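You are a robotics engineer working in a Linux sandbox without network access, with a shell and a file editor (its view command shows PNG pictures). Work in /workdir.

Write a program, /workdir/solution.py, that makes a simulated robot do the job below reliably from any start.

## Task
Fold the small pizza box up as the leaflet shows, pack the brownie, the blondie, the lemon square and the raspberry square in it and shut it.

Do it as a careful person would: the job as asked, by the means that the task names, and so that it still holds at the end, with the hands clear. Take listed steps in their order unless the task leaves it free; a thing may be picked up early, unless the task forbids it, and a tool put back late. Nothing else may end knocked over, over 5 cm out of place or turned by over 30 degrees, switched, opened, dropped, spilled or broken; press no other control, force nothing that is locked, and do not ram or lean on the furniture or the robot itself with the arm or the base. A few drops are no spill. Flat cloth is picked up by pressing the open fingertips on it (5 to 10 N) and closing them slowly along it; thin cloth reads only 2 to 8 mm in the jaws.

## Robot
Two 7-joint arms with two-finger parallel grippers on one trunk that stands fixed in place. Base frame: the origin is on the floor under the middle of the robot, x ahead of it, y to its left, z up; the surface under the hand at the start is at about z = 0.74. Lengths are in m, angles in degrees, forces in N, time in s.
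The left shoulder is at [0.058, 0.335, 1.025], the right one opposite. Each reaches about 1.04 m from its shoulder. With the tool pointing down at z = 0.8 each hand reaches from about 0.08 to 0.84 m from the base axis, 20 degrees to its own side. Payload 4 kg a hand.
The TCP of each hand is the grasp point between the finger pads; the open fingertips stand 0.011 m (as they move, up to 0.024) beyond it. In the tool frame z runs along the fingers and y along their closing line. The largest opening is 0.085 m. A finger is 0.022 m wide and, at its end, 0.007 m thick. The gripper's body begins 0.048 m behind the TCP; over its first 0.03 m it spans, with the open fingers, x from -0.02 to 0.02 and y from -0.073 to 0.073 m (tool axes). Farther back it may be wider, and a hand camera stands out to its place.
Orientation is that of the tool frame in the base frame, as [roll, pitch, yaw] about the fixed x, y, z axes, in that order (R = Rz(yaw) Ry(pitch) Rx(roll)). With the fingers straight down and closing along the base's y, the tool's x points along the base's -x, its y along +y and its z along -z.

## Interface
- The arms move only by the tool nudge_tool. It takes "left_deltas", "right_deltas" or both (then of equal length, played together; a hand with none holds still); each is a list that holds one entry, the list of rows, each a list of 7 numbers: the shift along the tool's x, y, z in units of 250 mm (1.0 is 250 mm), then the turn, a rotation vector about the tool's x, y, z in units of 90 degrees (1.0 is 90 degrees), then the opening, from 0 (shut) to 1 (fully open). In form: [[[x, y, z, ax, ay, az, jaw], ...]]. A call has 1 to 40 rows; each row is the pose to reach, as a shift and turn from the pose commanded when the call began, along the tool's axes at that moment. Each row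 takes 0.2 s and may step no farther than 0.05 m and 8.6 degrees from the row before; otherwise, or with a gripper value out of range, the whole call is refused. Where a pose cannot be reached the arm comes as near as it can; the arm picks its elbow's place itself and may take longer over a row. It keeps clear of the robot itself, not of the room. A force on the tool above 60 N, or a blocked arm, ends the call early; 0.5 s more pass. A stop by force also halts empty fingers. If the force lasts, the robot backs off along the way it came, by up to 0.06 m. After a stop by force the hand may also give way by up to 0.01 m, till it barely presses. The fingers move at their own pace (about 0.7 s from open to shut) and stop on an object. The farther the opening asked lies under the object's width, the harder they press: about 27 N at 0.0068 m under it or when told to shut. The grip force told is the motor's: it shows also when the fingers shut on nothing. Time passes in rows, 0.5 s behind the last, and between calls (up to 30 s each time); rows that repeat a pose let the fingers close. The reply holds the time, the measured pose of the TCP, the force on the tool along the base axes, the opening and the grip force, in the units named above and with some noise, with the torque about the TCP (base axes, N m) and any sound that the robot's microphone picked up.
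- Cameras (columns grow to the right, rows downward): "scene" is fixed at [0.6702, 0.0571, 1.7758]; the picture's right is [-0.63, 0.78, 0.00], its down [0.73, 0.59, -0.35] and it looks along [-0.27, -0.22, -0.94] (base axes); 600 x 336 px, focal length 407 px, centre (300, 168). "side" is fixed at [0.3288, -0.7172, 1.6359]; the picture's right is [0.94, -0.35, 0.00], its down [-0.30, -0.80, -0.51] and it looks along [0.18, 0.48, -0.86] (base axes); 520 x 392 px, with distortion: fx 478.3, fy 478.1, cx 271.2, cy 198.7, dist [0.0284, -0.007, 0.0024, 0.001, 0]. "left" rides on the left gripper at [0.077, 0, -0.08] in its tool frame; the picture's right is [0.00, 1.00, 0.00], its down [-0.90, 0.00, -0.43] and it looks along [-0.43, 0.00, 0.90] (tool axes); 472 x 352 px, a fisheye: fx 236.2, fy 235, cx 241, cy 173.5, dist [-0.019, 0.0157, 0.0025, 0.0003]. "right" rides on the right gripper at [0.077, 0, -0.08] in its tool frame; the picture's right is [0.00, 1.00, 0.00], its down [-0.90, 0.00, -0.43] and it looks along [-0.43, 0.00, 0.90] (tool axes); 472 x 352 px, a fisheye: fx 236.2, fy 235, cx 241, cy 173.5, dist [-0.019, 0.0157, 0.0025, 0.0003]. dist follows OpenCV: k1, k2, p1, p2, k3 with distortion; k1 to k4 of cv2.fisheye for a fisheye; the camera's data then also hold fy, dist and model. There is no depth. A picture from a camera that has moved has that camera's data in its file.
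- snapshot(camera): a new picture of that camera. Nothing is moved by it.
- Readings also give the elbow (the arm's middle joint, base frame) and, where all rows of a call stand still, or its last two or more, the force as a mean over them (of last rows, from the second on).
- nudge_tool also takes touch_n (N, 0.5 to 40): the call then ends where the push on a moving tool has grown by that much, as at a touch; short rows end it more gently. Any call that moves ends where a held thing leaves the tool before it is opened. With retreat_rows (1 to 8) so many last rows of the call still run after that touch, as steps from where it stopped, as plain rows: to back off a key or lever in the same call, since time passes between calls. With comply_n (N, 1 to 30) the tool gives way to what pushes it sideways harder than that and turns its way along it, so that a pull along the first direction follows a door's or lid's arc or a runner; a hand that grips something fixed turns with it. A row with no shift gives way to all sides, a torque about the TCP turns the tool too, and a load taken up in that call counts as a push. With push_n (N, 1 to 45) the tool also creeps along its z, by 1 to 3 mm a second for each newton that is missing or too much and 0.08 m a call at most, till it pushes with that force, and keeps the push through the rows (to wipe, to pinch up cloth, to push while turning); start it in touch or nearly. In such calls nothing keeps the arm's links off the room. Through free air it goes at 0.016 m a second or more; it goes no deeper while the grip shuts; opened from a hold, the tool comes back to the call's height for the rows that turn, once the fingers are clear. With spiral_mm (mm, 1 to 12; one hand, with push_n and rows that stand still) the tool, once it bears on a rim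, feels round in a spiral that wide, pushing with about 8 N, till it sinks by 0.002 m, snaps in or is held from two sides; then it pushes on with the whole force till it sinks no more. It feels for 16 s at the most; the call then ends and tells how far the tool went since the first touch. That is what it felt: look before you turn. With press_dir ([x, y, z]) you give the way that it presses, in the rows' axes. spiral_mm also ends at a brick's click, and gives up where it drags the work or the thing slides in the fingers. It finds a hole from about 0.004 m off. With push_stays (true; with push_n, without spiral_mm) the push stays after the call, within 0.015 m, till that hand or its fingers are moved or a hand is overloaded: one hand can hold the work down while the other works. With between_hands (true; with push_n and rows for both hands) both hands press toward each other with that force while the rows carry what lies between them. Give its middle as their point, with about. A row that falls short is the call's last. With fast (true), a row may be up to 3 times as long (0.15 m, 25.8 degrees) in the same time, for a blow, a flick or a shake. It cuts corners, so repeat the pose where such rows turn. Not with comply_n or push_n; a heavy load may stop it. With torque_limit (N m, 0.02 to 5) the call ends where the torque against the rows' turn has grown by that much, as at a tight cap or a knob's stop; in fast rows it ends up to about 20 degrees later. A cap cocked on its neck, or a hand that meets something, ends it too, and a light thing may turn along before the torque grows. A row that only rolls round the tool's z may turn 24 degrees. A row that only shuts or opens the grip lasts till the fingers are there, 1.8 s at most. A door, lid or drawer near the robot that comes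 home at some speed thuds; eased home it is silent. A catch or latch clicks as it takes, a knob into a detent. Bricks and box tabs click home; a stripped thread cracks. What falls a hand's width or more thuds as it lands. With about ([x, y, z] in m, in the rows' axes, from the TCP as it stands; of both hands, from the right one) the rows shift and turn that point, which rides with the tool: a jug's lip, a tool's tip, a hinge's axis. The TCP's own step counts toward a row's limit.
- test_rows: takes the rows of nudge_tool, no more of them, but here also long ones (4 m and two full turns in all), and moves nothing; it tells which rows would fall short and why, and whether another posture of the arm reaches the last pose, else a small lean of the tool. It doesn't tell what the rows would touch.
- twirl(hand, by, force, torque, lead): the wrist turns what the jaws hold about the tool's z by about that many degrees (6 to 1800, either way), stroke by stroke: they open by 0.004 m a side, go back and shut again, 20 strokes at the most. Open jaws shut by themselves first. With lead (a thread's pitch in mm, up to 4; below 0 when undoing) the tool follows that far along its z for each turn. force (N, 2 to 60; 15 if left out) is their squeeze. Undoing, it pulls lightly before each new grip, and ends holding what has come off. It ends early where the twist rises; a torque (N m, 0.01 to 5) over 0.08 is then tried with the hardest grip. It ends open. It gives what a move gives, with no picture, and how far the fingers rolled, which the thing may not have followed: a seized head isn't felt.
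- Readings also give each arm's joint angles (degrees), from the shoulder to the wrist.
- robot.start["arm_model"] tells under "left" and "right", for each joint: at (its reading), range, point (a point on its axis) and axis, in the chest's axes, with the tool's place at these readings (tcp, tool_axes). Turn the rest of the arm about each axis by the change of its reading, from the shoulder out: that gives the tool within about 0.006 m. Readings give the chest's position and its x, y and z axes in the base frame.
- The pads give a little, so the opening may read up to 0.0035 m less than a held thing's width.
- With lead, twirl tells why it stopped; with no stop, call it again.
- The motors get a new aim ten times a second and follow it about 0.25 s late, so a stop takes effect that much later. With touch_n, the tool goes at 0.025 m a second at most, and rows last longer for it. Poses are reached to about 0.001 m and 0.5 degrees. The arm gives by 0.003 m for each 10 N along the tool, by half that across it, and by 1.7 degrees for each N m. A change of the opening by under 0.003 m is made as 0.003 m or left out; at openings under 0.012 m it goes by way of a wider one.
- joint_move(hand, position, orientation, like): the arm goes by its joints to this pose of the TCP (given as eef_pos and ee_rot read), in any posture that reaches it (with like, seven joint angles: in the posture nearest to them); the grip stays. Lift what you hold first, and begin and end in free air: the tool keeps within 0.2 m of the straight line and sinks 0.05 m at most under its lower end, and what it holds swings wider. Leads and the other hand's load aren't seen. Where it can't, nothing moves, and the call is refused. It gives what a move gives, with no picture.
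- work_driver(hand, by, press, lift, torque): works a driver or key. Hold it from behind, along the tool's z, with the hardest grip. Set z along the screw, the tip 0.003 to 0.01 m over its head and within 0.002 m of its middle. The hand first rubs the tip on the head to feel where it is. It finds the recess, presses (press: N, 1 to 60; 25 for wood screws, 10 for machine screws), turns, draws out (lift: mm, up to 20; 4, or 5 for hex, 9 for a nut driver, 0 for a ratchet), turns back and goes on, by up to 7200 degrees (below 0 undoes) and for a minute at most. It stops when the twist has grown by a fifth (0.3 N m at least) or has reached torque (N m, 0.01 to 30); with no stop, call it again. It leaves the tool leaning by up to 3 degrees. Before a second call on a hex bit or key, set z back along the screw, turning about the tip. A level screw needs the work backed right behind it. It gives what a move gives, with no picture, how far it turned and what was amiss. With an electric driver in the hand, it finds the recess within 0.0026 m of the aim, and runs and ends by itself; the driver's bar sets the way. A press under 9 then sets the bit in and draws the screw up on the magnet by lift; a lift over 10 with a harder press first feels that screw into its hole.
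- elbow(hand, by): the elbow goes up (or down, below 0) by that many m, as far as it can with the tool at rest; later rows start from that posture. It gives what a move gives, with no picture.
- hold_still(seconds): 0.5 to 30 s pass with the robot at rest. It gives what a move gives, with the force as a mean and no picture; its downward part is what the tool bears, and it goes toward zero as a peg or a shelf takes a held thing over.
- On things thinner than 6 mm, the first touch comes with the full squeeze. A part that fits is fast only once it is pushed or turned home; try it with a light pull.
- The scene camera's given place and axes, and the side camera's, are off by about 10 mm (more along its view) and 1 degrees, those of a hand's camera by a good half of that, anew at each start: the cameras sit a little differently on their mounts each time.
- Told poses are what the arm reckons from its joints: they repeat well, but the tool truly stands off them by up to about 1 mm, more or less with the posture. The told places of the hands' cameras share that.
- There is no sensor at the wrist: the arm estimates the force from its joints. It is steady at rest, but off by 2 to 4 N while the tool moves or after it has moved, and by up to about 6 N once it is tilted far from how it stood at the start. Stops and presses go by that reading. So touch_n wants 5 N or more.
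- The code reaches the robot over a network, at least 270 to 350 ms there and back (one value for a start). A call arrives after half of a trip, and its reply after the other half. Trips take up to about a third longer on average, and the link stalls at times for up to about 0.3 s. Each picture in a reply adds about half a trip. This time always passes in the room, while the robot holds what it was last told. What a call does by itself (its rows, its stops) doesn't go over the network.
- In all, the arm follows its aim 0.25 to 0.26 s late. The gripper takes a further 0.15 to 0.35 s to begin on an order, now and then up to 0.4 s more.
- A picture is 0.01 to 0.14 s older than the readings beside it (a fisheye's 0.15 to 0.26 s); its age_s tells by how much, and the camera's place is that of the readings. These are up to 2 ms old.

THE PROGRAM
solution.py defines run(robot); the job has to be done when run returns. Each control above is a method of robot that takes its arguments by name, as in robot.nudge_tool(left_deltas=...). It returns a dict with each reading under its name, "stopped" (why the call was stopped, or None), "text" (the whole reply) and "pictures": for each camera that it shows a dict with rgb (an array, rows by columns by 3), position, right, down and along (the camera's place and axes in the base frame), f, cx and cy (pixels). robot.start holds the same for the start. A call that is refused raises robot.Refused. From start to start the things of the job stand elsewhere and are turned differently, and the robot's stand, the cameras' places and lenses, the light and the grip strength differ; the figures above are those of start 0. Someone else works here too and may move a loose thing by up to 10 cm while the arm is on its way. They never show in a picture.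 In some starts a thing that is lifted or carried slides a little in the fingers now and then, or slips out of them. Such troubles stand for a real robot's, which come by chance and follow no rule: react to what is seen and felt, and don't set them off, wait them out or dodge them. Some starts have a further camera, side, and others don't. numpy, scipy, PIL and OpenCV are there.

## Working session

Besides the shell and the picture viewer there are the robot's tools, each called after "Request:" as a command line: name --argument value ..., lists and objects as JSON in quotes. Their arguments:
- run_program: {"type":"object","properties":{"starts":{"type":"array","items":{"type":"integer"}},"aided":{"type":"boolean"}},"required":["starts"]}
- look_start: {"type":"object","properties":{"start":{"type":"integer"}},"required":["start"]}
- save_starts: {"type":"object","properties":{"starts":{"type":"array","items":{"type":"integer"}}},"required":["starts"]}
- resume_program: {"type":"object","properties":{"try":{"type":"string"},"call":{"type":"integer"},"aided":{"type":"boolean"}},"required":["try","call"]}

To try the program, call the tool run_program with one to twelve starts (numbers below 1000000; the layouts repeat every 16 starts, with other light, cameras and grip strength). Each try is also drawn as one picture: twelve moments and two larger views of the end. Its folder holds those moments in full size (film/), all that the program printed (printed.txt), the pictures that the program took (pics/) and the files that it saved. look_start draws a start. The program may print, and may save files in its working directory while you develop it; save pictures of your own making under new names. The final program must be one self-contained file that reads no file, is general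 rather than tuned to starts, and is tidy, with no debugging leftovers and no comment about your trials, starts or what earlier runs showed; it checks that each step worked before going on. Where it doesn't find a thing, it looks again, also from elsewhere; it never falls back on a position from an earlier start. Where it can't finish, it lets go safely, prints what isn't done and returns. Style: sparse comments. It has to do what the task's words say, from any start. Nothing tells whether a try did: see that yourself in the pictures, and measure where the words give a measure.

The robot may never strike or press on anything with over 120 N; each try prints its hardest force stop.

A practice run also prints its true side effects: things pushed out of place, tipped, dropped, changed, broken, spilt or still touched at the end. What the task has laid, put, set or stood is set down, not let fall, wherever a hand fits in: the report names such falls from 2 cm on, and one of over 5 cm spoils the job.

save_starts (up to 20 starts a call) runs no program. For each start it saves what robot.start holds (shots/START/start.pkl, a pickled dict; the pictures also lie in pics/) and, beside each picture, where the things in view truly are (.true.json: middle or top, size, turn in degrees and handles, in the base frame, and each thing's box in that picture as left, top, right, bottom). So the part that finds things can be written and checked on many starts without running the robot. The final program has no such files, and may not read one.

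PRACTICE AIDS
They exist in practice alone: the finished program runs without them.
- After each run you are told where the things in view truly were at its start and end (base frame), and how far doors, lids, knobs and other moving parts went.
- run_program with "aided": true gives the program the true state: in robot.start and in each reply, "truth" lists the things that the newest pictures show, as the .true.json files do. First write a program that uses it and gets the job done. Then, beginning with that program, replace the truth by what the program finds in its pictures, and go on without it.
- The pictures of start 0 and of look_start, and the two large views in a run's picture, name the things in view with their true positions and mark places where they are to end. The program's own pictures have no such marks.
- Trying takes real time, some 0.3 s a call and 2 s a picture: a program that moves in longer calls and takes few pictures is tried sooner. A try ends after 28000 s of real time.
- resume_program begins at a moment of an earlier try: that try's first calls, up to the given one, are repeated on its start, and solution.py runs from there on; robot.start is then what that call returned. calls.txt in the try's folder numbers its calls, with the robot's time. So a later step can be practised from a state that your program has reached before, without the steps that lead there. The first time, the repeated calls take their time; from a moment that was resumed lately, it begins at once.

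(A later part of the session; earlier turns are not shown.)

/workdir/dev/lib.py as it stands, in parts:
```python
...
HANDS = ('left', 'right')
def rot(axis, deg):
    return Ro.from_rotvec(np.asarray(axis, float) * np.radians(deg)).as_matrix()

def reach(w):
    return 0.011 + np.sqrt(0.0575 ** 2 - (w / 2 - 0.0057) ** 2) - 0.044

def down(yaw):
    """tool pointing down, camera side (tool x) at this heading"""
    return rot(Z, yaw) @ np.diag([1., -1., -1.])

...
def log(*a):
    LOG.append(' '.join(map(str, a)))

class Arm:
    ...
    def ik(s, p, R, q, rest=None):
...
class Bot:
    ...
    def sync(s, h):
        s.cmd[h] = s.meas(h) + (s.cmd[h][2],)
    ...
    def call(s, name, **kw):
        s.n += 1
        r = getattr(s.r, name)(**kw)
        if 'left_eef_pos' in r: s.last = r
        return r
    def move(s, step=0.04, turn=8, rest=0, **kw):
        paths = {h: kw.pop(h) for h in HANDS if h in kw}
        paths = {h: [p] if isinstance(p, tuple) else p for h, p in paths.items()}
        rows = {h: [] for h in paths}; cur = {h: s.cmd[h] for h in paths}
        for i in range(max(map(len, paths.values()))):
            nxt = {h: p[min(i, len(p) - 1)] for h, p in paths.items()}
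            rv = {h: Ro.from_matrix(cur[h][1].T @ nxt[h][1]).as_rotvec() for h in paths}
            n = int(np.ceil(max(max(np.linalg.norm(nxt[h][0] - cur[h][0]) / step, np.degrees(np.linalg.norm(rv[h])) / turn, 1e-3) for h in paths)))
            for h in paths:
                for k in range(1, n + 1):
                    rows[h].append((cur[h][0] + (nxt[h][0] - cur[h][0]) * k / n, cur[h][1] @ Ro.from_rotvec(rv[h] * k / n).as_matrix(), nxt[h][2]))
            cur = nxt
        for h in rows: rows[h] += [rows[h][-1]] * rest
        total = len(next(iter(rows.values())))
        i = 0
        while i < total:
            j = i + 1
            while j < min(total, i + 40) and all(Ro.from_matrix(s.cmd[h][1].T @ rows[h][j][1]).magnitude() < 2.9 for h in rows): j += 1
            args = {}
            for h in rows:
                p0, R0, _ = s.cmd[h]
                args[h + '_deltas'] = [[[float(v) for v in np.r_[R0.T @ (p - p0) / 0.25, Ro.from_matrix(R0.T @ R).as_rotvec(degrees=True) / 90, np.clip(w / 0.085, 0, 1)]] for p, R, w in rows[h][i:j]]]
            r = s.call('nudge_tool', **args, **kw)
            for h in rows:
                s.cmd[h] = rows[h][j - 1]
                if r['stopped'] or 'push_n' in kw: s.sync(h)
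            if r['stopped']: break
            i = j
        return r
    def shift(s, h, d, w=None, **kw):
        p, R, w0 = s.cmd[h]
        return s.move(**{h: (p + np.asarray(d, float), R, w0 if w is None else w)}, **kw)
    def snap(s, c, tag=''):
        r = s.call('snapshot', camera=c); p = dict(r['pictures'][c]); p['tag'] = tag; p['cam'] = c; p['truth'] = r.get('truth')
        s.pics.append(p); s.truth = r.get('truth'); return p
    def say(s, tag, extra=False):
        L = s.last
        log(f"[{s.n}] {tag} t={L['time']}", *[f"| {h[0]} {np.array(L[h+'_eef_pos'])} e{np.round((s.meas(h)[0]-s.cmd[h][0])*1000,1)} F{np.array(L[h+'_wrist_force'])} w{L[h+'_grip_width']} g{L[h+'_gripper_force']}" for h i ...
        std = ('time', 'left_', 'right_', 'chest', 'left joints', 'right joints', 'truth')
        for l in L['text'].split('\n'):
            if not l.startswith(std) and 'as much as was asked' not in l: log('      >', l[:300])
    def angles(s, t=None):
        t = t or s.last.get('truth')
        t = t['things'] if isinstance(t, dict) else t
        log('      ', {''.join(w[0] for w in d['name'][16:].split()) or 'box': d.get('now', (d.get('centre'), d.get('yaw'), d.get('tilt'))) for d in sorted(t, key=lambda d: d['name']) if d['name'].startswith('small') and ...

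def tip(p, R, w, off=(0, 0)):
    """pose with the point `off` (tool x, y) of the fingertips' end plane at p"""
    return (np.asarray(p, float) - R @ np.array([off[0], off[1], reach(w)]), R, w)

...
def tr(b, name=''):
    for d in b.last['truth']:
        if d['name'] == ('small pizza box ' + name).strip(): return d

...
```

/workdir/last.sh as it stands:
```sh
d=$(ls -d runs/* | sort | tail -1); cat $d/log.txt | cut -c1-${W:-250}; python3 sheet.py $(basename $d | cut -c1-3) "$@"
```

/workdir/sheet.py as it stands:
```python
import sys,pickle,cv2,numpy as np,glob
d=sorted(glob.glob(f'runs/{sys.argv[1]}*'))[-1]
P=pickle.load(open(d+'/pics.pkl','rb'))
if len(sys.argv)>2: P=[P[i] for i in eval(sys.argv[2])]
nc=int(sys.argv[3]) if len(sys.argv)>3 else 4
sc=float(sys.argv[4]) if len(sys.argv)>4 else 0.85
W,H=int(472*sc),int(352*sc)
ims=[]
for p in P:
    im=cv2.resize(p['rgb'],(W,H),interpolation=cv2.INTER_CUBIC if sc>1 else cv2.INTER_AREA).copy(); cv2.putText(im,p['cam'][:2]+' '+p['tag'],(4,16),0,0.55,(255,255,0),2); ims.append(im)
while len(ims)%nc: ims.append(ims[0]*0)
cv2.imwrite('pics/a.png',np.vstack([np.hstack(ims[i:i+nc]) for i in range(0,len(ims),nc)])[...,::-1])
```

View /workdir/pics/a.png

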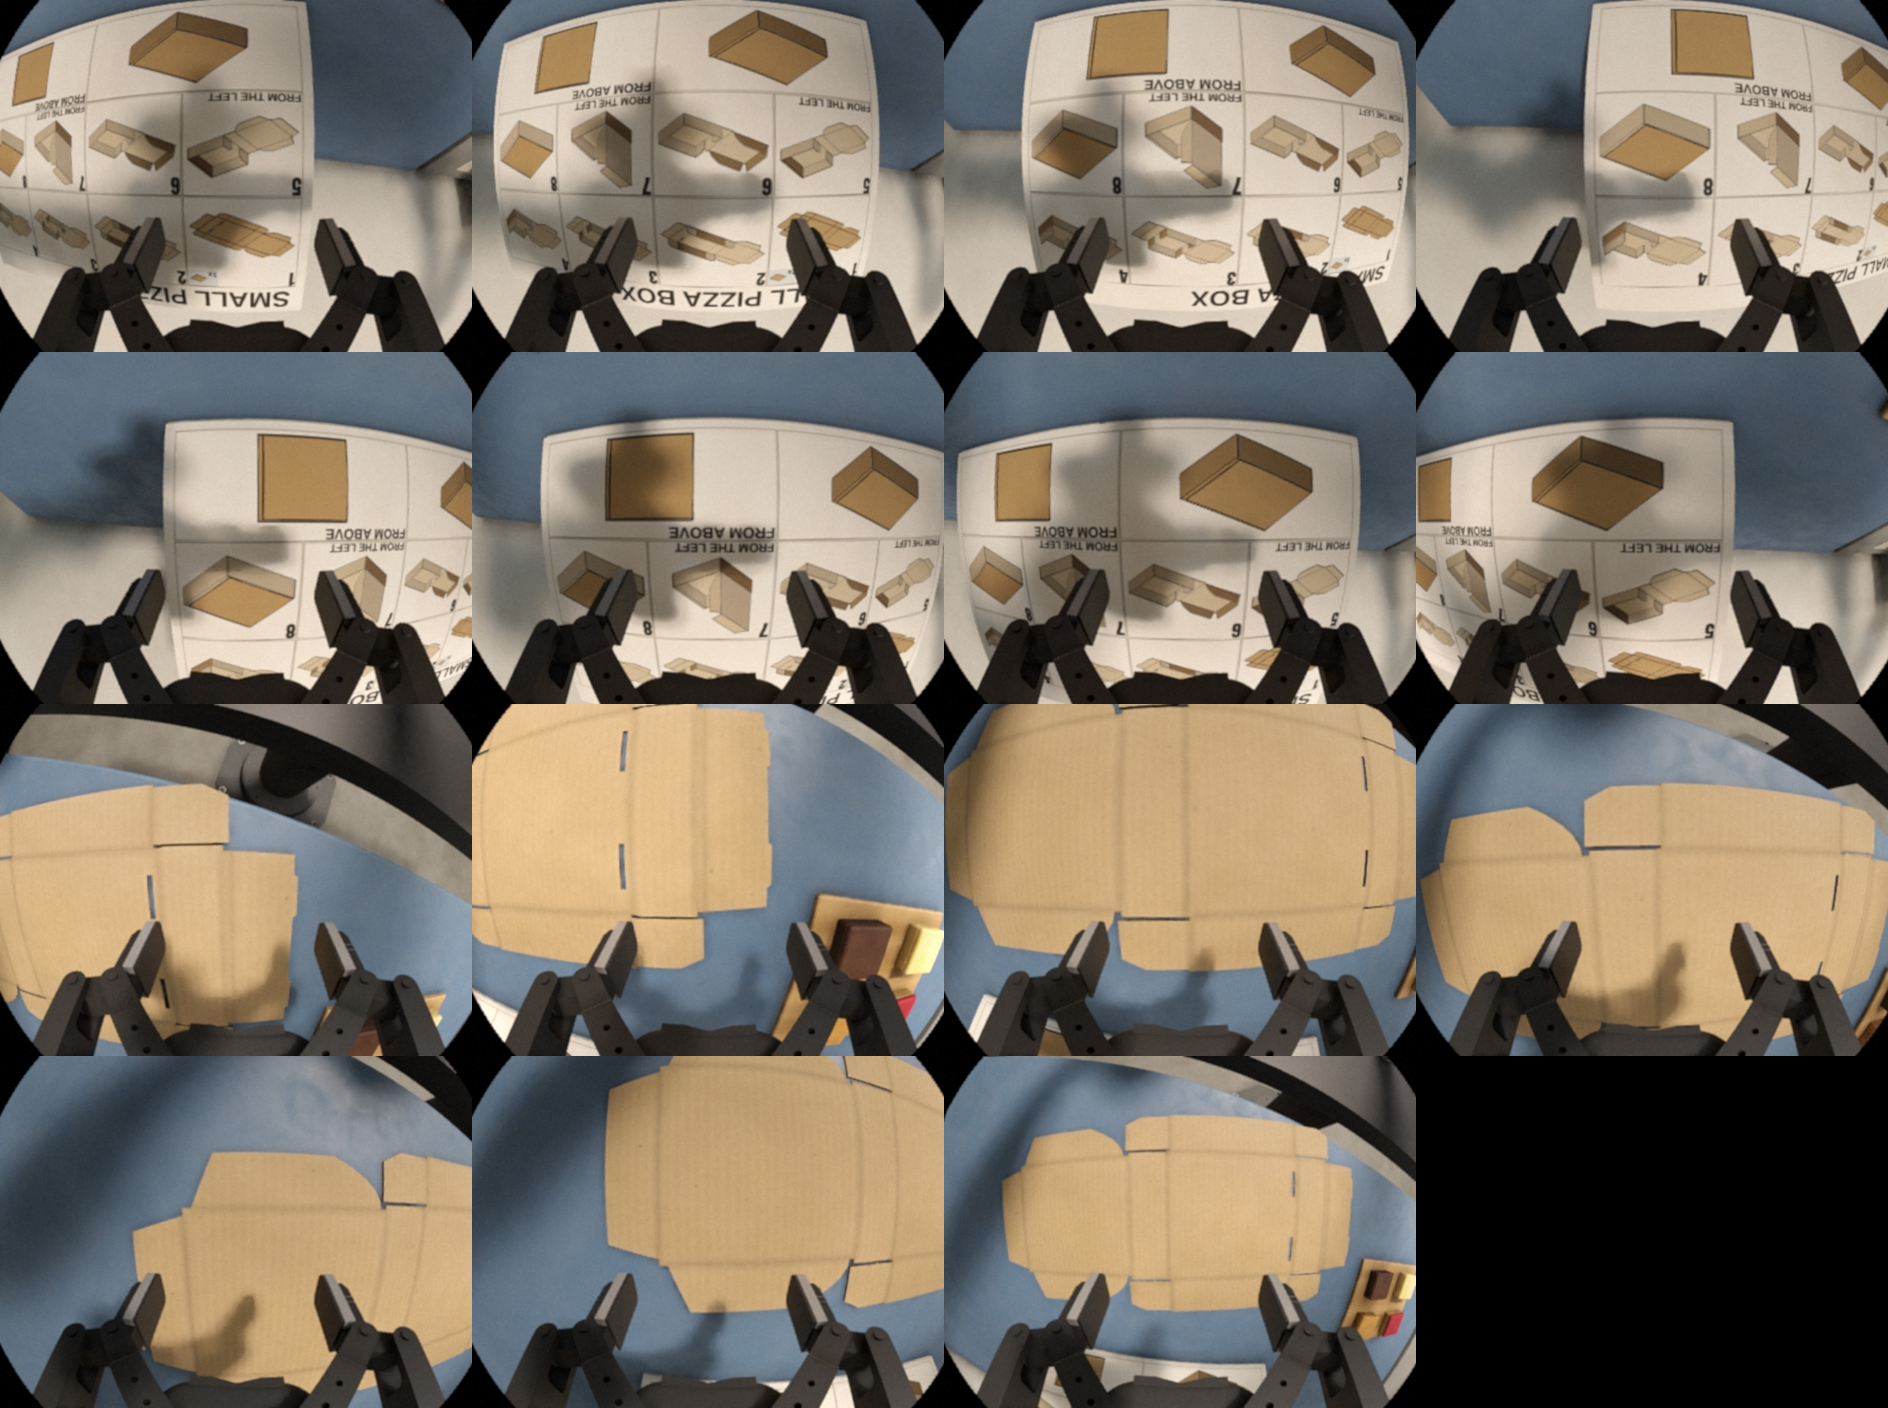

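```bash
cd /workdir
cat >> dev/lib.py <<'E'

def aim(heading, lx=0., ly=0.):
    a = np.hypot(lx, ly)
    return (rot(np.array([-ly, lx, 0]) / a, a) if a else np.eye(3)) @ down(heading)

def frame(b):
    d = tr(b); return np.r_[d['centre'][:2], 0.74], rot(Z, d['yaw'] + 180)

def joints(b):
    log('      q', *[np.round(b.last[h + '_joint angles']).astype(int) for h in HANDS])

def home(b):
    for h, s in zip(HANDS, (1, -1)):
        log(h, b.last[h + '_joint angles'])
        r = b.call('joint_move', hand=h, position=[0.42, 0.2 * s, 1.0], orientation=[180, 0, -90 * s * -1], like=[0, 20, 0, 90, 0, 70, 0]); b.sync(h)
        b.say('home'); joints(b)
E
python3 - <<'E'
import pickle,sys,numpy as np
sys.path.insert(0,'dev'); from lib import *
for s in range(16):
    d=pickle.load(open(f'shots/{s}/start.pkl','rb'))
    print(s,d['left_joint angles'],d['right_joint angles'])
d=pickle.load(open(f'shots/0/start.pkl','rb'))
for h,s in zip(HANDS,(1,-1)):
    A=Arm(d,h); print(A.range)
    for hd in (-90,0,90):
        q,e=A.ik(np.array([.42,.2*s,1.0]),down(hd),[0,20,0,90,0,70,0],rest=lambda q:np.array([0,0,-q[2],0,0,0,0]))
        print(h,hd,np.round(q),e)
E
```

```text
0 [-26.5, 22.3, -52.2, 82.7, 17.5, 83.4, 154.3] [-16.4, 31.3, -50.4, 87.3, 24.8, 72.9, 142.9]
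1 [-17.5, 20.3, -36.9, 89.2, 12.5, 74.6, 159.0] [-12.6, 32.5, -49.6, 83.2, 25.0, 75.7, 141.2]
2 [-4.4, 29.6, -35.0, 84.8, 17.5, 71.0, 147.2] [-28.6, 35.5, -58.8, 87.8, 31.2, 74.5, 146.6]
3 [-28.4, 33.9, -58.8, 81.6, 28.9, 80.4, 149.3] [1.4, 32.2, -33.6, 79.6, 18.0, 73.5, 144.0]
4 [-2.6, 19.6, -21.4, 81.6, 7.1, 80.1, 161.1] [-23.8, 31.4, -64.0, 79.2, 28.0, 86.3, 141.6]
5 [-5.7, 26.0, -35.8, 77.1, 15.0, 81.6, 150.5] [39.3, 29.6, 61.8, 94.0, -27.1, 72.9, -152.4]
6 [-28.9, 28.2, -59.6, 89.1, 24.7, 77.0, 146.6] [-14.2, 32.2, -49.9, 85.4, 25.1, 73.9, 141.8]
7 [1.0, 23.6, 43.0, 75.7, -16.0, 86.8, -139.5] [39.8, 19.2, -5.7, 87.8, 2.1, 73.0, 134.2]
8 [-41.1, 22.9, -66.5, 85.8, 21.0, 85.0, 154.4] [-7.0, 33.4, -44.9, 81.5, 23.8, 74.8, 140.6]
9 [0.2, 32.9, 43.8, 77.1, -22.5, 78.7, -136.8] [46.8, 24.1, -2.2, 80.8, 0.9, 75.1, 130.9]
10 [-10.7, 24.8, -38.0, 82.3, 15.3, 78.1, 152.1] [-1.0, 20.7, -40.9, 82.2, 13.5, 82.1, 140.1]
11 [-27.1, 30.7, -59.8, 90.6, 27.3, 74.7, 143.4] [-10.5, 32.0, -48.2, 80.5, 23.9, 77.9, 141.7]
12 [22.4, 28.7, 49.2, 78.9, -21.5, 82.0, -153.8] [21.4, 28.0, -21.4, 81.8, 10.4, 72.1, 136.3]
13 [26.9, 26.3, 57.6, 80.1, -22.1, 85.4, -150.4] [2.5, 34.5, -38.9, 72.1, 21.1, 80.3, 140.2]
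14 [28.4, 25.8, 51.6, 89.8, -20.7, 74.4, -154.1] [-9.8, 33.5, -46.9, 84.0, 24.9, 73.2, 140.4]
15 [36.5, 19.2, 57.9, 93.1, -16.7, 77.0, -156.1] [12.7, 37.0, -27.3, 71.7, 16.6, 75.0, 140.5]
[[-175.  175.]
 [-126.  126.]
 [-175.  175.]
 [   2.  145.]
 [-175.  175.]
 [-117.  117.]
 [-175.  175.]]
left -90 [ 20.  13.  -0. 101.   0.  67.  70.] 1.3782419767354368e-08
left 0 [ 20.  13.  -0. 101.   0.  67. -20.] 2.2667278065244225e-09
left 90 [  20.   13.    0.  101.   -0.   67. -110.] 9.230360526269838e-09
[[-175.  175.]
 [-126.  126.]
 [-175.  175.]
 [   2.  145.]
 [-175.  175.]
 [-117.  117.]
 [-175.  175.]]
right -90 [  20.   13.    0.  101.   -0.   67. -110.] 9.236111814956253e-09
right 0 [ 20.  13.  -0. 101.   0.  67. -20.] 2.266738840691043e-09
right 90 [ 20.  13.  -0. 101.   0.  67.  70.] 1.3785247661580988e-08
```

```bash
cd /workdir && tail -20 dev/lib.py && cat > dev/e6.py <<'E'
def main(b):
    home(b)
    b.snap('scene')
    c, B = frame(b); yaw = np.degrees(np.arctan2(B[1, 0], B[0, 0])); b.angles()
    P = lambda x, y, z: c + B @ [x, y, z]
    b.show = ('right',)
    w = 0.08
    b.move(right=[tip(P(0, -0.06, 0.1), aim(yaw), w), tip(P(0, -0.06, 0.012), aim(yaw), w)], left=tip([0.4, 0.25, 0.95], aim(0), 0.0))
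    b.shift('right', -Z * 0.02, touch_n=5); b.say('touch')
    b.shift('right', -Z * 0.005); b.say('press')
    z = b.cmd['right'][0][2]
    b.move(right=(np.array([0.43, -0.27, z]), aim(0), w), step=0.008, turn=2, rest=1); b.say('drag'); b.angles()
    b.shift('right', Z * 0.06); b.angles()
    c, B = frame(b)
    Rh = B @ aim(45, -20, 20)
    b.move(right=[tip(P(0.15, 0, 0.1), B @ aim(-90), 0.0)] * 4); b.sync('right')
    b.move(left=tip(P(-0.02, 0.0, 0.1), Rh, 0.0)); b.sync('left'); joints(b)
    I = np.array([0.141, 0, 0])
    pose = lambda I, l=0: tip(P(*I), B @ aim(-90, l, 0), 0.0, (0, -0.007))
    b.move(left=tip(P(-0.02, 0, 0.015), Rh, 0.0), right=pose(I + Z * 0.01))
    b.shift('right', -Z * 0.02, touch_n=6)
    b.shift('left', -Z * 0.02, touch_n=6)
    b.show = HANDS
    b.shift('left', -Z * 0.012, rest=1); b.say('press')
    b.show = ('right',)
    p, R, _ = b.cmd['right']; I = B.T @ (p + R @ [0, -0.007, reach(0)] - c); log('I', I, R[:, 1])
    L = 0.05; Hh = np.array([0.0864, I[1], I[2]])
    arc = lambda a, l=0, pre=0.008: pose(Hh + (L - pre) * np.array([np.cos(np.radians(a)), 0, np.sin(np.radians(a))]), l)
    for k in range(3):
        b.move(right=[pose(I + Z * 0.0), pose(I - Z * 0.001), pose(Hh + X * (L - 0.008) - Z * 0.001)], step=0.003, rest=1); b.say('push'); b.angles()
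        if k == 0: b.snap('right', 'push')
        for a in (6, 12, 18) + ((24, 32, 45, 60) if k else ()):
            b.move(right=[arc(a, 0)], step=0.005); b.say(f'arc {a}'); b.angles()
        if k == 0: b.call('hold_still', seconds=4); b.angles()
        if tr(b, 'left side')['now'] > 45: break
        b.move(right=[arc(a, 0, -0.02), pose(I + X * 0.01 + Z * 0.005)]); b.angles()
    b.snap('right', 'end'); b.snap('left', 'end'); b.snap('side', 'end')
E
cat dev/lib.py dev/e6.py > solution.py
```

```text
def boxframe(b):
    d = tr(b); return np.r_[d['centre'][:2], 0.74], rot(Z, d['yaw'])


def aim(heading, lx=0., ly=0.):
    a = np.hypot(lx, ly)
    return (rot(np.array([-ly, lx, 0]) / a, a) if a else np.eye(3)) @ down(heading)

def frame(b):
    d = tr(b); return np.r_[d['centre'][:2], 0.74], rot(Z, d['yaw'] + 180)

def joints(b):
    log('      q', *[np.round(b.last[h + '_joint angles']).astype(int) for h in HANDS])

def home(b):
    for h, s in zip(HANDS, (1, -1)):
        log(h, b.last[h + '_joint angles'])
        r = b.call('joint_move', hand=h, position=[0.42, 0.2 * s, 1.0], orientation=[180, 0, -90 * s * -1], like=[0, 20, 0, 90, 0, 70, 0]); b.sync(h)
        b.say('home'); joints(b)
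```

Request:
run_program --starts '[0]' --aided true

```text
start 0: the program ran to its end; ended at 88 s after 42 calls; force stops 0; side effects: none; picture: runs/013_start0/film.png
truly, at the start (base frame, m): small pizza box middle [0.404, -0.208, 0.741], turned -162.0 degrees; brownie middle [0.428, 0.1, 0.762], turned 12.0 degrees; small pizza box inside top [0.404, -0.209, 0.743], turned -162.0 degrees; blondie middle [0.513, 0.114, 0.762], turned 5.0 degrees; lemon square middle [0.412, 0.199, 0.762], turned 7.0 degrees; raspberry square middle [0.497, 0.213, 0.762], turned 14.0 degrees; small pizza box left side middle [0.51, -0.172, 0.741], turned to 0.0 degrees (shut 90.0, open 0.0); small pizza box left back ear middle [0.547, -0.283, 0.741], turned to 0.0 degrees (shut 90.0, open 0.0); small pizza box back wall middle [0.441, -0.319, 0.741], turned to -0.0 degrees (shut 90.0, open 0.0); small pizza box left front ear middle [0.473, -0.061, 0.741], turned to -0.0 degrees (shut 90.0, open 0.0); small pizza box front wall middle [0.367, -0.096, 0.741], turned to -0.0 degrees (shut 90.0, open 0.0); pizza box leaflet middle [0.76, -0.247, 0.873], turned -80.0 degrees; small pizza box left lid wing middle [0.574, -0.396, 0.741], turned to 0.0 degrees (shut 90.0, open 0.0); small pizza box wall top middle [0.358, -0.069, 0.741], turned to -0.0 degrees (shut 90.0, open 0.0); small pizza box right side middle [0.297, -0.243, 0.741], turned to 0.0 degrees (shut 90.0, open 0.0); small pizza box lid middle [0.476, -0.425, 0.741], turned to 0.0 degrees (shut 90.0, open 0.0)
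truly, at the end (base frame, m): small pizza box middle [0.404, -0.208, 0.742], turned -162.0 degrees; brownie middle [0.428, 0.1, 0.762], turned 12.0 degrees; small pizza box inside top [0.405, -0.209, 0.743], turned -162.0 degrees; blondie middle [0.513, 0.114, 0.762], turned 5.0 degrees; lemon square middle [0.412, 0.199, 0.762], turned 7.0 degrees; raspberry square middle [0.497, 0.213, 0.762], turned 14.0 degrees; small pizza box left side middle [0.511, -0.173, 0.742], turned to 0.0 degrees (shut 90.0, open 0.0); small pizza box front wall middle [0.367, -0.096, 0.742], turned to 0.0 degrees (shut 90.0, open 0.0); small pizza box wall top middle [0.358, -0.069, 0.742], turned to -0.0 degrees (shut 90.0, open 0.0); small pizza box inner wall middle [0.349, -0.042, 0.742], turned to -0.0 degrees (shut 90.0, open 0.0); small pizza box left front ear middle [0.474, -0.061, 0.742], turned to 0.0 degrees (shut 90.0, open 0.0); small pizza box left back ear middle [0.547, -0.283, 0.742], turned to 0.0 degrees (shut 90.0, open 0.0); small pizza box right front ear middle [0.261, -0.131, 0.742], turned to 0.0 degrees (shut 90.0, open 0.0); small pizza box back wall middle [0.441, -0.319, 0.742], turned to 0.0 degrees (shut 90.0, open 0.0); small pizza box right side middle [0.298, -0.243, 0.742], turned to 0.0 degrees (shut 90.0, open 0.0); pizza box leaflet middle [0.76, -0.247, 0.873], turned -80.0 degrees
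truly, parts that move: small pizza box left side turns from 90 (shut) to 0 (open) degrees: 0 at the start, 0 to 0 on the way, 0 at the end; small pizza box left back ear turns from 90 (shut) to 0 (open) degrees: 0 at the start, 0 to 0 on the way, 0 at the end; small pizza box back wall turns from 90 (shut) to 0 (open) degrees: -0 at the start, -0 to -0 on the way, 0 at the end; small pizza box left front ear turns from 90 (shut) to 0 (open) degrees: -0 at the start, -0 to -0 on the way, 0 at the end; small pizza box front wall turns from 90 (shut) to 0 (open) degrees: -0 at the start, -0 to -0 on the way, 0 at the end; small pizza box left lid wing turns from 90 (shut) to 0 (open) degrees: 0 at the start, 0 to 0 on the way, 0 at the end; small pizza box wall top turns from 90 (shut) to 0 (open) degrees: -0 at the start, -0 to -0 on the way, -0 at the end; small pizza box right side turns from 90 (shut) to 0 (open) degrees: 0 at the start, 0 to 0 on the way, 0 at the end
```

```bash
cd /workdir && sh last.sh
```

```text
left [-26.5, 22.3, -52.2, 82.7, 17.5, 83.4, 154.3]
[1] home t=12.2 | l [0.4197 0.1997 1.0001] e[0. 0. 0.] F[ 1.   0.4 -0.7] w0.0853 g0.0 | r [ 0.501  -0.2108  0.9881] e[-0.1  0.   0. ] F[ 0.2  0.  -0.1] w0.0853 g0.1 
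      q [ 76  32  86 102 -32  78 -73] [-16  31 -50  87  25  73 143]
right [-16.4, 31.4, -50.4, 87.3, 24.9, 72.9, 142.9]
[2] home t=24.0 | l [0.4198 0.1997 1.0001] e[0.1 0.  0. ] F[ 0.2  1.4 -0.8] w0.0853 g0.0 | r [ 0.4198 -0.1999  0.9998] e[0. 0. 0.] F[-0.2 -0.3 -1.7] w0.0853 g0.0 
      q [ 76  32  86 102 -32  78 -73] [ 76  32  87 102 -33  78 -72]
       {'box': ([0.404, -0.208, 0.741], -162.0, 0)}
[5] touch t=30.5 | r [ 0.4227 -0.2655  0.7557] e[0. 0. 0.] F[-0.3 -0.2  0.5] w0.0803 g0.5 STOP
[6] press t=31.5 | r [ 0.4227 -0.2656  0.7547] e[ 0.  -0.1  4. ] F[-1.1 -1.1  9.2] w0.0821 g4.6 
[7] drag t=34.5 | r [ 0.4289 -0.2684  0.7548] e[-1.1  1.6  4.1] F[-3.9  3.1 10.1] w0.0815 g3.8 
       {'box': ([0.404, -0.208, 0.741], -162.0, 0)}
       {'box': ([0.404, -0.208, 0.742], -162.0, 0)}
      q [  62   26    9  108    6   27 -103] [ 53  51  63  89 -47  70 -53]
[14] press t=49.2 | l [ 0.3805 -0.0791  0.8568] e[  5.7 129.9 112.5] F[-0.3  2.4  2.2] w0.0 g21.9 | r [ 0.5436 -0.1627  0.8261] e[12.2  3.9 71.9] F[ 0.8  0.8 -1.4] w0.0 g15.1 
I [ 0.141  0.    -0.01 ] [-0.9511 -0.309   0.    ]
[15] push t=51.6 | r [ 0.5318 -0.1668  0.8252] e[12.3  3.7 72. ] F[ 0.5  0.5 -0.3] w0.0 g14.7 
       {'box': ([0.404, -0.208, 0.742], -162.0, 0)}
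[17] arc 6 t=53.3 | r [ 0.5311 -0.1664  0.8313] e[11.9  4.2 72.7] F[0.1 0.1 0.3] w0.0 g15.4 
       {'box': ([0.404, -0.208, 0.742], -162.0, 0)}
[18] arc 12 t=54.3 | r [ 0.531  -0.1665  0.835 ] e[12.4  4.3 72.1] F[-0.8  0.7 -1.1] w0.0 g15.3 
       {'box': ([0.404, -0.208, 0.742], -162.0, 0)}
[19] arc 18 t=55.3 | r [ 0.5297 -0.1678  0.8392] e[12.2  3.3 72. ] F[ 0.8  0.  -0.8] w0.0 g15.0 
       {'box': ([0.404, -0.208, 0.742], -162.0, 0)}
       {'box': ([0.404, -0.208, 0.742], -162.0, 0)}
       {'box': ([0.404, -0.208, 0.742], -162.0, 0)}
[22] push t=64.3 | r [ 0.5311 -0.1664  0.8256] e[11.6  4.1 72.4] F[-1.   0.8 -0.5] w0.0 g15.1 
       {'box': ([0.404, -0.208, 0.742], -162.0, 0)}
[23] arc 6 t=65.5 | r [ 0.5314 -0.1669  0.8305] e[12.2  3.7 71.9] F[0.6 2.1 0.2] w0.0 g15.5 
       {'box': ([0.404, -0.208, 0.742], -162.0, 0)}
[24] arc 12 t=66.5 | r [ 0.5312 -0.1666  0.8346] e[12.6  4.2 71.7] F[ 0.   2.6 -0.9] w0.0 g15.1 
       {'box': ([0.404, -0.208, 0.742], -162.0, 0)}
[25] arc 18 t=67.5 | r [ 0.5294 -0.167   0.8387] e[11.9  4.1 71.5] F[0.1 0.3 0.3] w0.0 g15.2 
       {'box': ([0.404, -0.208, 0.742], -162.0, 0)}
[26] arc 24 t=68.5 | r [ 0.5281 -0.168   0.8435] e[12.1  3.6 72.2] F[-0.2  0.1 -1.4] w0.0 g15.7 
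       {'box': ([0.404, -0.208, 0.742], -162.0, 0)}
[27] arc 32 t=69.8 | r [ 0.5255 -0.1683  0.8485] e[12.1  4.2 72. ] F[-0.9  1.1 -0.5] w0.0 g15.6 
       {'box': ([0.404, -0.208, 0.742], -162.0, 0)}
[28] arc 45 t=71.0 | r [ 0.5194 -0.1702  0.856 ] e[11.6  4.1 72.1] F[ 1.9  1.4 -0.5] w0.0 g15.3 
       {'box': ([0.404, -0.208, 0.742], -162.0, 0)}
[29] arc 60 t=72.4 | r [ 0.5115 -0.1731  0.8624] e[12.   3.9 71.8] F[ 0.4 -0.1 -0.4] w0.0 g15.2 
       {'box': ([0.404, -0.208, 0.742], -162.0, 0)}
       {'box': ([0.404, -0.208, 0.742], -162.0, 0)}
[31] push t=76.8 | r [ 0.5321 -0.1669  0.825 ] e[12.6  3.6 71.8] F[ 1.5 -0.2 -0.5] w0.0 g15.4 
       {'box': ([0.404, -0.208, 0.742], -162.0, 0)}
[32] arc 6 t=78.0 | r [ 0.5314 -0.1668  0.8308] e[12.2  3.8 72.2] F[0.8 0.7 0.1] w0.0 g15.2 
       {'box': ([0.404, -0.208, 0.742], -162.0, 0)}
[33] arc 12 t=79.0 | r [ 0.5312 -0.1668  0.8351] e[12.6  4.  72.2] F[-0.5  0.   0.3] w0.0 g15.4 
       {'box': ([0.404, -0.208, 0.742], -162.0, 0)}
[34] arc 18 t=80.0 | r [ 0.5294 -0.1668  0.8387] e[11.9  4.3 71.5] F[ 0.3 -1.2 -0.8] w0.0 g15.1 
       {'box': ([0.404, -0.208, 0.742], -162.0, 0)}
[35] arc 24 t=81.0 | r [ 0.5284 -0.1673  0.8429] e[12.4  4.3 71.6] F[ 0.8 -1.2 -3. ] w0.0 g15.1 
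       {'box': ([0.404, -0.208, 0.742], -162.0, 0)}
[36] arc 32 t=82.2 | r [ 0.5253 -0.1682  0.8481] e[11.9  4.3 71.6] F[ 0.5  0.2 -1.4] w0.0 g15.0 
       {'box': ([0.404, -0.208, 0.742], -162.0, 0)}
[37] arc 45 t=83.4 | r [ 0.5197 -0.1699  0.8561] e[11.9  4.4 72.2] F[-0.1 -0.5 -0.4] w0.0 g15.1 
       {'box': ([0.404, -0.208, 0.742], -162.0, 0)}
[38] arc 60 t=84.8 | r [ 0.5116 -0.1728  0.8623] e[12.1  4.2 71.7] F[ 0.1  0.2 -1.2] w0.0 g15.8 
       {'box': ([0.404, -0.208, 0.742], -162.0, 0)}
       {'box': ([0.404, -0.208, 0.742], -162.0, 0)}
```

```bash
cd /workdir && ls runs/013_start0 runs/013_start0/film && cat runs/013_start0/calls.txt | head -20 | cut -c1-300
```

```text
runs/013_start0:
calls.txt
film
film.png
log.txt
pics
pics.pkl
printed.txt
solution.py

runs/013_start0/film:
00_0s.png
01_12s.png
02_24s.png
03_30s.png
04_36s.png
05_49s.png
06_54s.png
07_66s.png
08_71s.png
09_77s.png
10_87s.png
11_88s.png
1 12.2 s joint_move
2 24.0 s joint_move
3 24.3 s snapshot
4 28.9 s nudge_tool
5 30.5 s nudge_tool
6 31.5 s nudge_tool
7 34.5 s nudge_tool
8 35.6 s nudge_tool
9 39.0 s nudge_tool
10 43.8 s nudge_tool
11 44.8 s nudge_tool
12 46.4 s nudge_tool
13 48.0 s nudge_tool
14 49.2 s nudge_tool
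15 51.6 s nudge_tool
16 52.0 s snapshot
17 53.3 s nudge_tool
18 54.3 s nudge_tool
19 55.3 s nudge_tool
20 60.1 s hold_still
```

View /workdir/runs/013_start0/film.png

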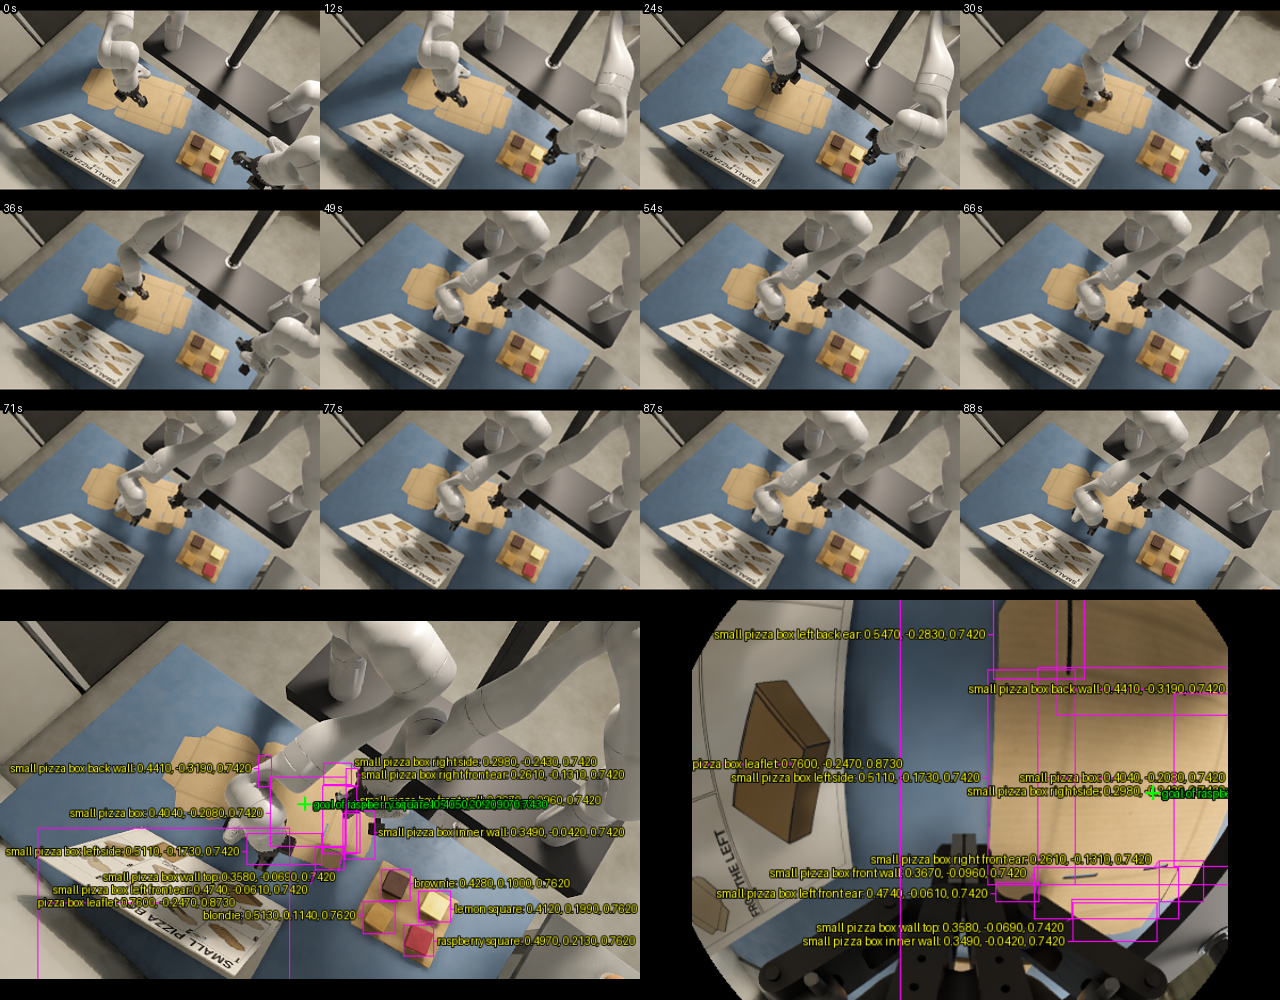

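```bash
cd /workdir
python3 - <<'E'
import re
s=open('dev/lib.py').read()
s=s[:s.index('def home(b):')]
s+='''def home(b):
    for h, s in zip(HANDS, (1, -1)):
        p = np.array([0.42, 0.25 * s, 1.0])
        q, e = Arm(b.r.start, h).ik(p, down(45 * s), [0, 20, -25, 90, 0, 70, 0], rest=lambda q: np.array([0, 0, -25 - q[2], 0, 0, 0, 0]))
        r = b.call('joint_move', hand=h, position=list(p), orientation=[180, 0, 45 * s], like=list(q)); b.sync(h)
        log(np.round(q)); joints(b)
'''
s=s.replace("if r['stopped'] or 'push_n' in kw: s.sync(h)","short = [l for l in r['text'].split('\\n') if 'short' in l or 'out of reach' in l]\n                if short: log('   !!', s.n, short[0][:200])\n                if r['stopped'] or 'push_n' in kw or short: s.sync(h)")
open('dev/lib.py','w').write(s)
E
cat > dev/e7.py <<'E'
def main(b):
    home(b)
    b.snap('scene')
    b.show = ('right',)
    b.move(left=tip([0.4, 0.3, 0.95], aim(0), 0.0))
    for name, hd, lx, ly, w, d in [('open', 0, 0, 0, .08, .01), ('shut', 0, 0, 0, 0, .005), ('shut ly', 0, 0, -20, 0, .005), ('shut lx', 0, 20, 0, 0, .005), ('open lx', 0, 20, 0, .08, .005), ('open ly', 0, 0, -20, .06, .005), ('open lx', 0, 5, 0, .08, .005)]:
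        c, B = frame(b); P = lambda x, y, z: c + B @ [x, y, z]
        R = aim(hd, lx, ly); low = 0.012 + abs(np.sin(np.radians(ly))) * w / 2
        b.move(right=[tip(P(0, -0.07, 0.05), R, w)] * 3 + [tip(P(0, -0.07, low), R, w)]); log(name)
        b.shift('right', -Z * 0.02, touch_n=5)
        b.shift('right', -Z * d); b.say('press')
        b.shift('right', -Y * 0.02, step=0.005); b.say('drag'); b.angles()
        b.shift('right', Z * 0.04)
    joints(b)
    b.shift('right', np.array([0.9, 0, 0.3])); log(b.last['text'][:1500])
E
cat dev/lib.py dev/e7.py > solution.py
```

```text
(no output)
```

Request:
run_program --starts '[0]' --aided true

```text
start 0: the program ran to its end; ended at 83 s after 40 calls; force stops 0; side effects: none; picture: runs/014_start0/film.png
truly, at the start (base frame, m): small pizza box middle [0.404, -0.208, 0.741], turned -162.0 degrees; brownie middle [0.428, 0.1, 0.762], turned 12.0 degrees; small pizza box inside top [0.404, -0.209, 0.743], turned -162.0 degrees; blondie middle [0.513, 0.114, 0.762], turned 5.0 degrees; lemon square middle [0.412, 0.199, 0.762], turned 7.0 degrees; raspberry square middle [0.497, 0.213, 0.762], turned 14.0 degrees; small pizza box left side middle [0.51, -0.172, 0.741], turned to 0.0 degrees (shut 90.0, open 0.0); small pizza box left back ear middle [0.547, -0.283, 0.741], turned to 0.0 degrees (shut 90.0, open 0.0); small pizza box back wall middle [0.441, -0.319, 0.741], turned to -0.0 degrees (shut 90.0, open 0.0); small pizza box left front ear middle [0.473, -0.061, 0.741], turned to -0.0 degrees (shut 90.0, open 0.0); small pizza box front wall middle [0.367, -0.096, 0.741], turned to -0.0 degrees (shut 90.0, open 0.0); pizza box leaflet middle [0.76, -0.247, 0.873], turned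 -80.0 degrees; small pizza box left lid wing middle [0.574, -0.396, 0.741], turned to 0.0 degrees (shut 90.0, open 0.0); small pizza box wall top middle [0.358, -0.069, 0.741], turned to -0.0 degrees (shut 90.0, open 0.0); small pizza box right side middle [0.297, -0.243, 0.741], turned to 0.0 degrees (shut 90.0, open 0.0); small pizza box lid middle [0.476, -0.425, 0.741], turned to 0.0 degrees (shut 90.0, open 0.0)
truly, at the end (base frame, m): small pizza box middle [0.411, -0.304, 0.742], turned -161.0 degrees; brownie middle [0.428, 0.1, 0.762], turned 12.0 degrees; small pizza box inside top [0.412, -0.306, 0.743], turned -161.0 degrees; blondie middle [0.513, 0.114, 0.762], turned 5.0 degrees; lemon square middle [0.412, 0.199, 0.762], turned 7.0 degrees; raspberry square middle [0.497, 0.213, 0.762], turned 14.0 degrees; pizza box leaflet middle [0.776, -0.25, 0.873], turned -76.0 degrees; small pizza box left back ear middle [0.554, -0.379, 0.742], turned to 0.0 degrees (shut 90.0, open 0.0); small pizza box left lid wing middle [0.582, -0.493, 0.742], turned to 0.0 degrees (shut 90.0, open 0.0); cooling board middle [0.463, 0.156, 0.745], turned 9.0 degrees; small pizza box left side middle [0.517, -0.269, 0.742], turned to 0.0 degrees (shut 90.0, open 0.0); small pizza box lid middle [0.484, -0.522, 0.741], turned to 0.0 degrees (shut 90.0, open 0.0); small pizza box back wall middle [0.448, -0.416, 0.741], turned to -0.0 degrees (shut 90.0, open 0.0); small pizza box lid flap middle [0.518, -0.624, 0.741], turned to 0.0 degrees (shut 90.0, open 0.0); boiled egg middle [0.306, 0.598, 0.771], turned -90.0 degrees; small pizza box left front ear middle [0.48, -0.157, 0.742], turned to 0.0 degrees (shut 90.0, open 0.0)
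truly, parts that move: small pizza box left side turns from 90 (shut) to 0 (open) degrees: 0 at the start, 0 to 0 on the way, 0 at the end; small pizza box left back ear turns from 90 (shut) to 0 (open) degrees: 0 at the start, 0 to 0 on the way, 0 at the end; small pizza box back wall turns from 90 (shut) to 0 (open) degrees: -0 at the start, -0 to -0 on the way, -0 at the end; small pizza box left front ear turns from 90 (shut) to 0 (open) degrees: -0 at the start, -0 to -0 on the way, 0 at the end; small pizza box front wall turns from 90 (shut) to 0 (open) degrees: -0 at the start, -0 to 0.1 on the way, 0 at the end; small pizza box left lid wing turns from 90 (shut) to 0 (open) degrees: 0 at the start, 0 to 0 on the way, 0 at the end; small pizza box wall top turns from 90 (shut) to 0 (open) degrees: -0 at the start, -0 to -0 on the way, -0 at the end; small pizza box right side turns from 90 (shut) to 0 (open) degrees: 0 at the start, 0 to 0 on the way, 0 at the end
```

```bash
cd /workdir && sh last.sh
```

```text
[ -8.  13. -25. 102.   6.  66. -64.]
      q [ -7  13 -24 102   5  66 -63] [-16  31 -50  87  25  73 143]
[ -8.  13. -25. 102.   6.  66. -64.]
      q [ -7  13 -24 102   5  66 -63] [ -7  13 -24 102   6  66 -64]
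open
[7] press t=31.4 | r [ 0.4246 -0.274   0.7531] e[ 0.2 -0.5  7.3] F[-2.8 -0.9 20.1] w0.0847 g11.0 
[8] drag t=33.2 | r [ 0.4271 -0.2892  0.7535] e[2.7 4.3 7.7] F[ 0.9 10.  18. ] w0.0835 g10.5 
       {'box': ([0.406, -0.219, 0.741], -161.0, 0), 'fw': 0.1}
shut
[12] press t=38.4 | r [ 0.4277 -0.2879  0.7667] e[0.  0.1 4.8] F[-2.4 -0.3 12.3] w0.0 g16.7 
[13] drag t=40.2 | r [ 0.4295 -0.3048  0.7667] e[1.8 3.2 4.8] F[-1.   5.1 10.8] w0.0 g17.4 
       {'box': ([0.407, -0.236, 0.741], -161.0, 0), 'fw': 0.1}
shut ly
[17] press t=46.0 | r [ 0.4299 -0.3118  0.7659] e[-0.1 -0.2  4.2] F[-1.8 -0.5 10.5] w0.0 g18.5 
[18] drag t=47.8 | r [ 0.431  -0.3285  0.7659] e[1.  3.1 4.2] F[-0.8  6.  13.1] w0.0 g18.1 
       {'box': ([0.408, -0.251, 0.741], -161.0, 0)}
shut lx
[22] press t=53.7 | r [ 0.4377 -0.319   0.7685] e[0.  0.  4.6] F[-2.7  0.2 12.6] w0.0 g17.4 
[23] drag t=55.5 | r [ 0.4395 -0.3358  0.7686] e[1.8 3.2 4.7] F[ 0.6  5.6 11.8] w0.0 g16.8 
       {'box': ([0.409, -0.267, 0.741], -162.0, 0)}
open lx
[27] press t=60.9 | r [ 0.4353 -0.3343  0.7579] e[-0.1 -0.3  4.4] F[-2.   0.8  9.6] w0.0815 g3.1 
[28] drag t=63.2 | r [ 0.4365 -0.3524  0.7577] e[1.1 1.6 4.2] F[1.6 3.8 8.1] w0.0815 g5.1 
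       {'box': ([0.41, -0.282, 0.741], -162.0, 0)}
open ly
[32] press t=69.0 | r [ 0.4317 -0.3563  0.7699] e[ 0.3 -1.5  2.5] F[ 0.6 -2.1  6.5] w0.0615 g1.5 
[33] drag t=70.8 | r [ 0.4314 -0.3748  0.7679] e[0.  0.  0.5] F[1.  1.7 2.9] w0.0612 g0.1 
       {'box': ([0.41, -0.29, 0.741], -162.0, 0)}
open lx
[37] press t=76.5 | r [ 0.4332 -0.3572  0.7555] e[ 0.3 -0.1  4. ] F[-1.9 -0.4  9.1] w0.0821 g4.2 
[38] drag t=78.3 | r [ 0.4346 -0.3739  0.7557] e[1.7 3.2 4.2] F[0.  5.  9.3] w0.0812 g4.3 
       {'box': ([0.411, -0.304, 0.741], -161.0, 0)}
      q [-21  12 -30 110   7  60 -12] [-23  38 -23 114  23  38 -15]
   !! 40 right hand out of reach, approached as far as the arm can: row 9 (row 9: joint 4 at its end (1 is at the shoulder); short by 0.026 m and 0.0 degrees)
time: 82.9
left_eef_pos: [0.3999, 0.3005, 0.9741]
left_ee_rot: [180.0, -0.1, 0.4]
left_wrist_force: [-0.7, 0.7, -0.8]
left_torque: [0.0, -0.09, 0.1]
left_grip_width: 0.0
left_gripper_force: 15.5
left_joint angles: [-21.0, 11.5, -30.4, 109.7, 6.6, 60.4, -12.5]
left_elbow: [0.1331, 0.365, 1.4381]
right_eef_pos: [0.7477, -0.3767, 0.8956]
right_ee_rot: [-179.8, 4.4, 0.3]
right_wrist_force: [-0.9, -0.8, 0.6]
right_torque: [-0.01, 0.1, -0.08]
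right_grip_width: 0.0795
right_gripper_force: 0.1
right_joint angles: [-4.1, 75.7, -19.9, 1.4, 19.9, 107.4, 3.9]
right_elbow: [0.4661, -0.365, 1.131]
right hand out of reach, approached as far as the arm can: row 9 (row 9: joint 4 at its end (1 is at the shoulder); short by 0.026 m and 0.0 degrees)
right joints allow a turn about the tool's z of: [170.0, -170.0]
chest position: [0.0001, 0.0, 1.0246]
chest axes: [[1.0, 0.0, 0.0], [0.0, 1.0, 0.0], [0.0, 0.0, 1.0]]
```

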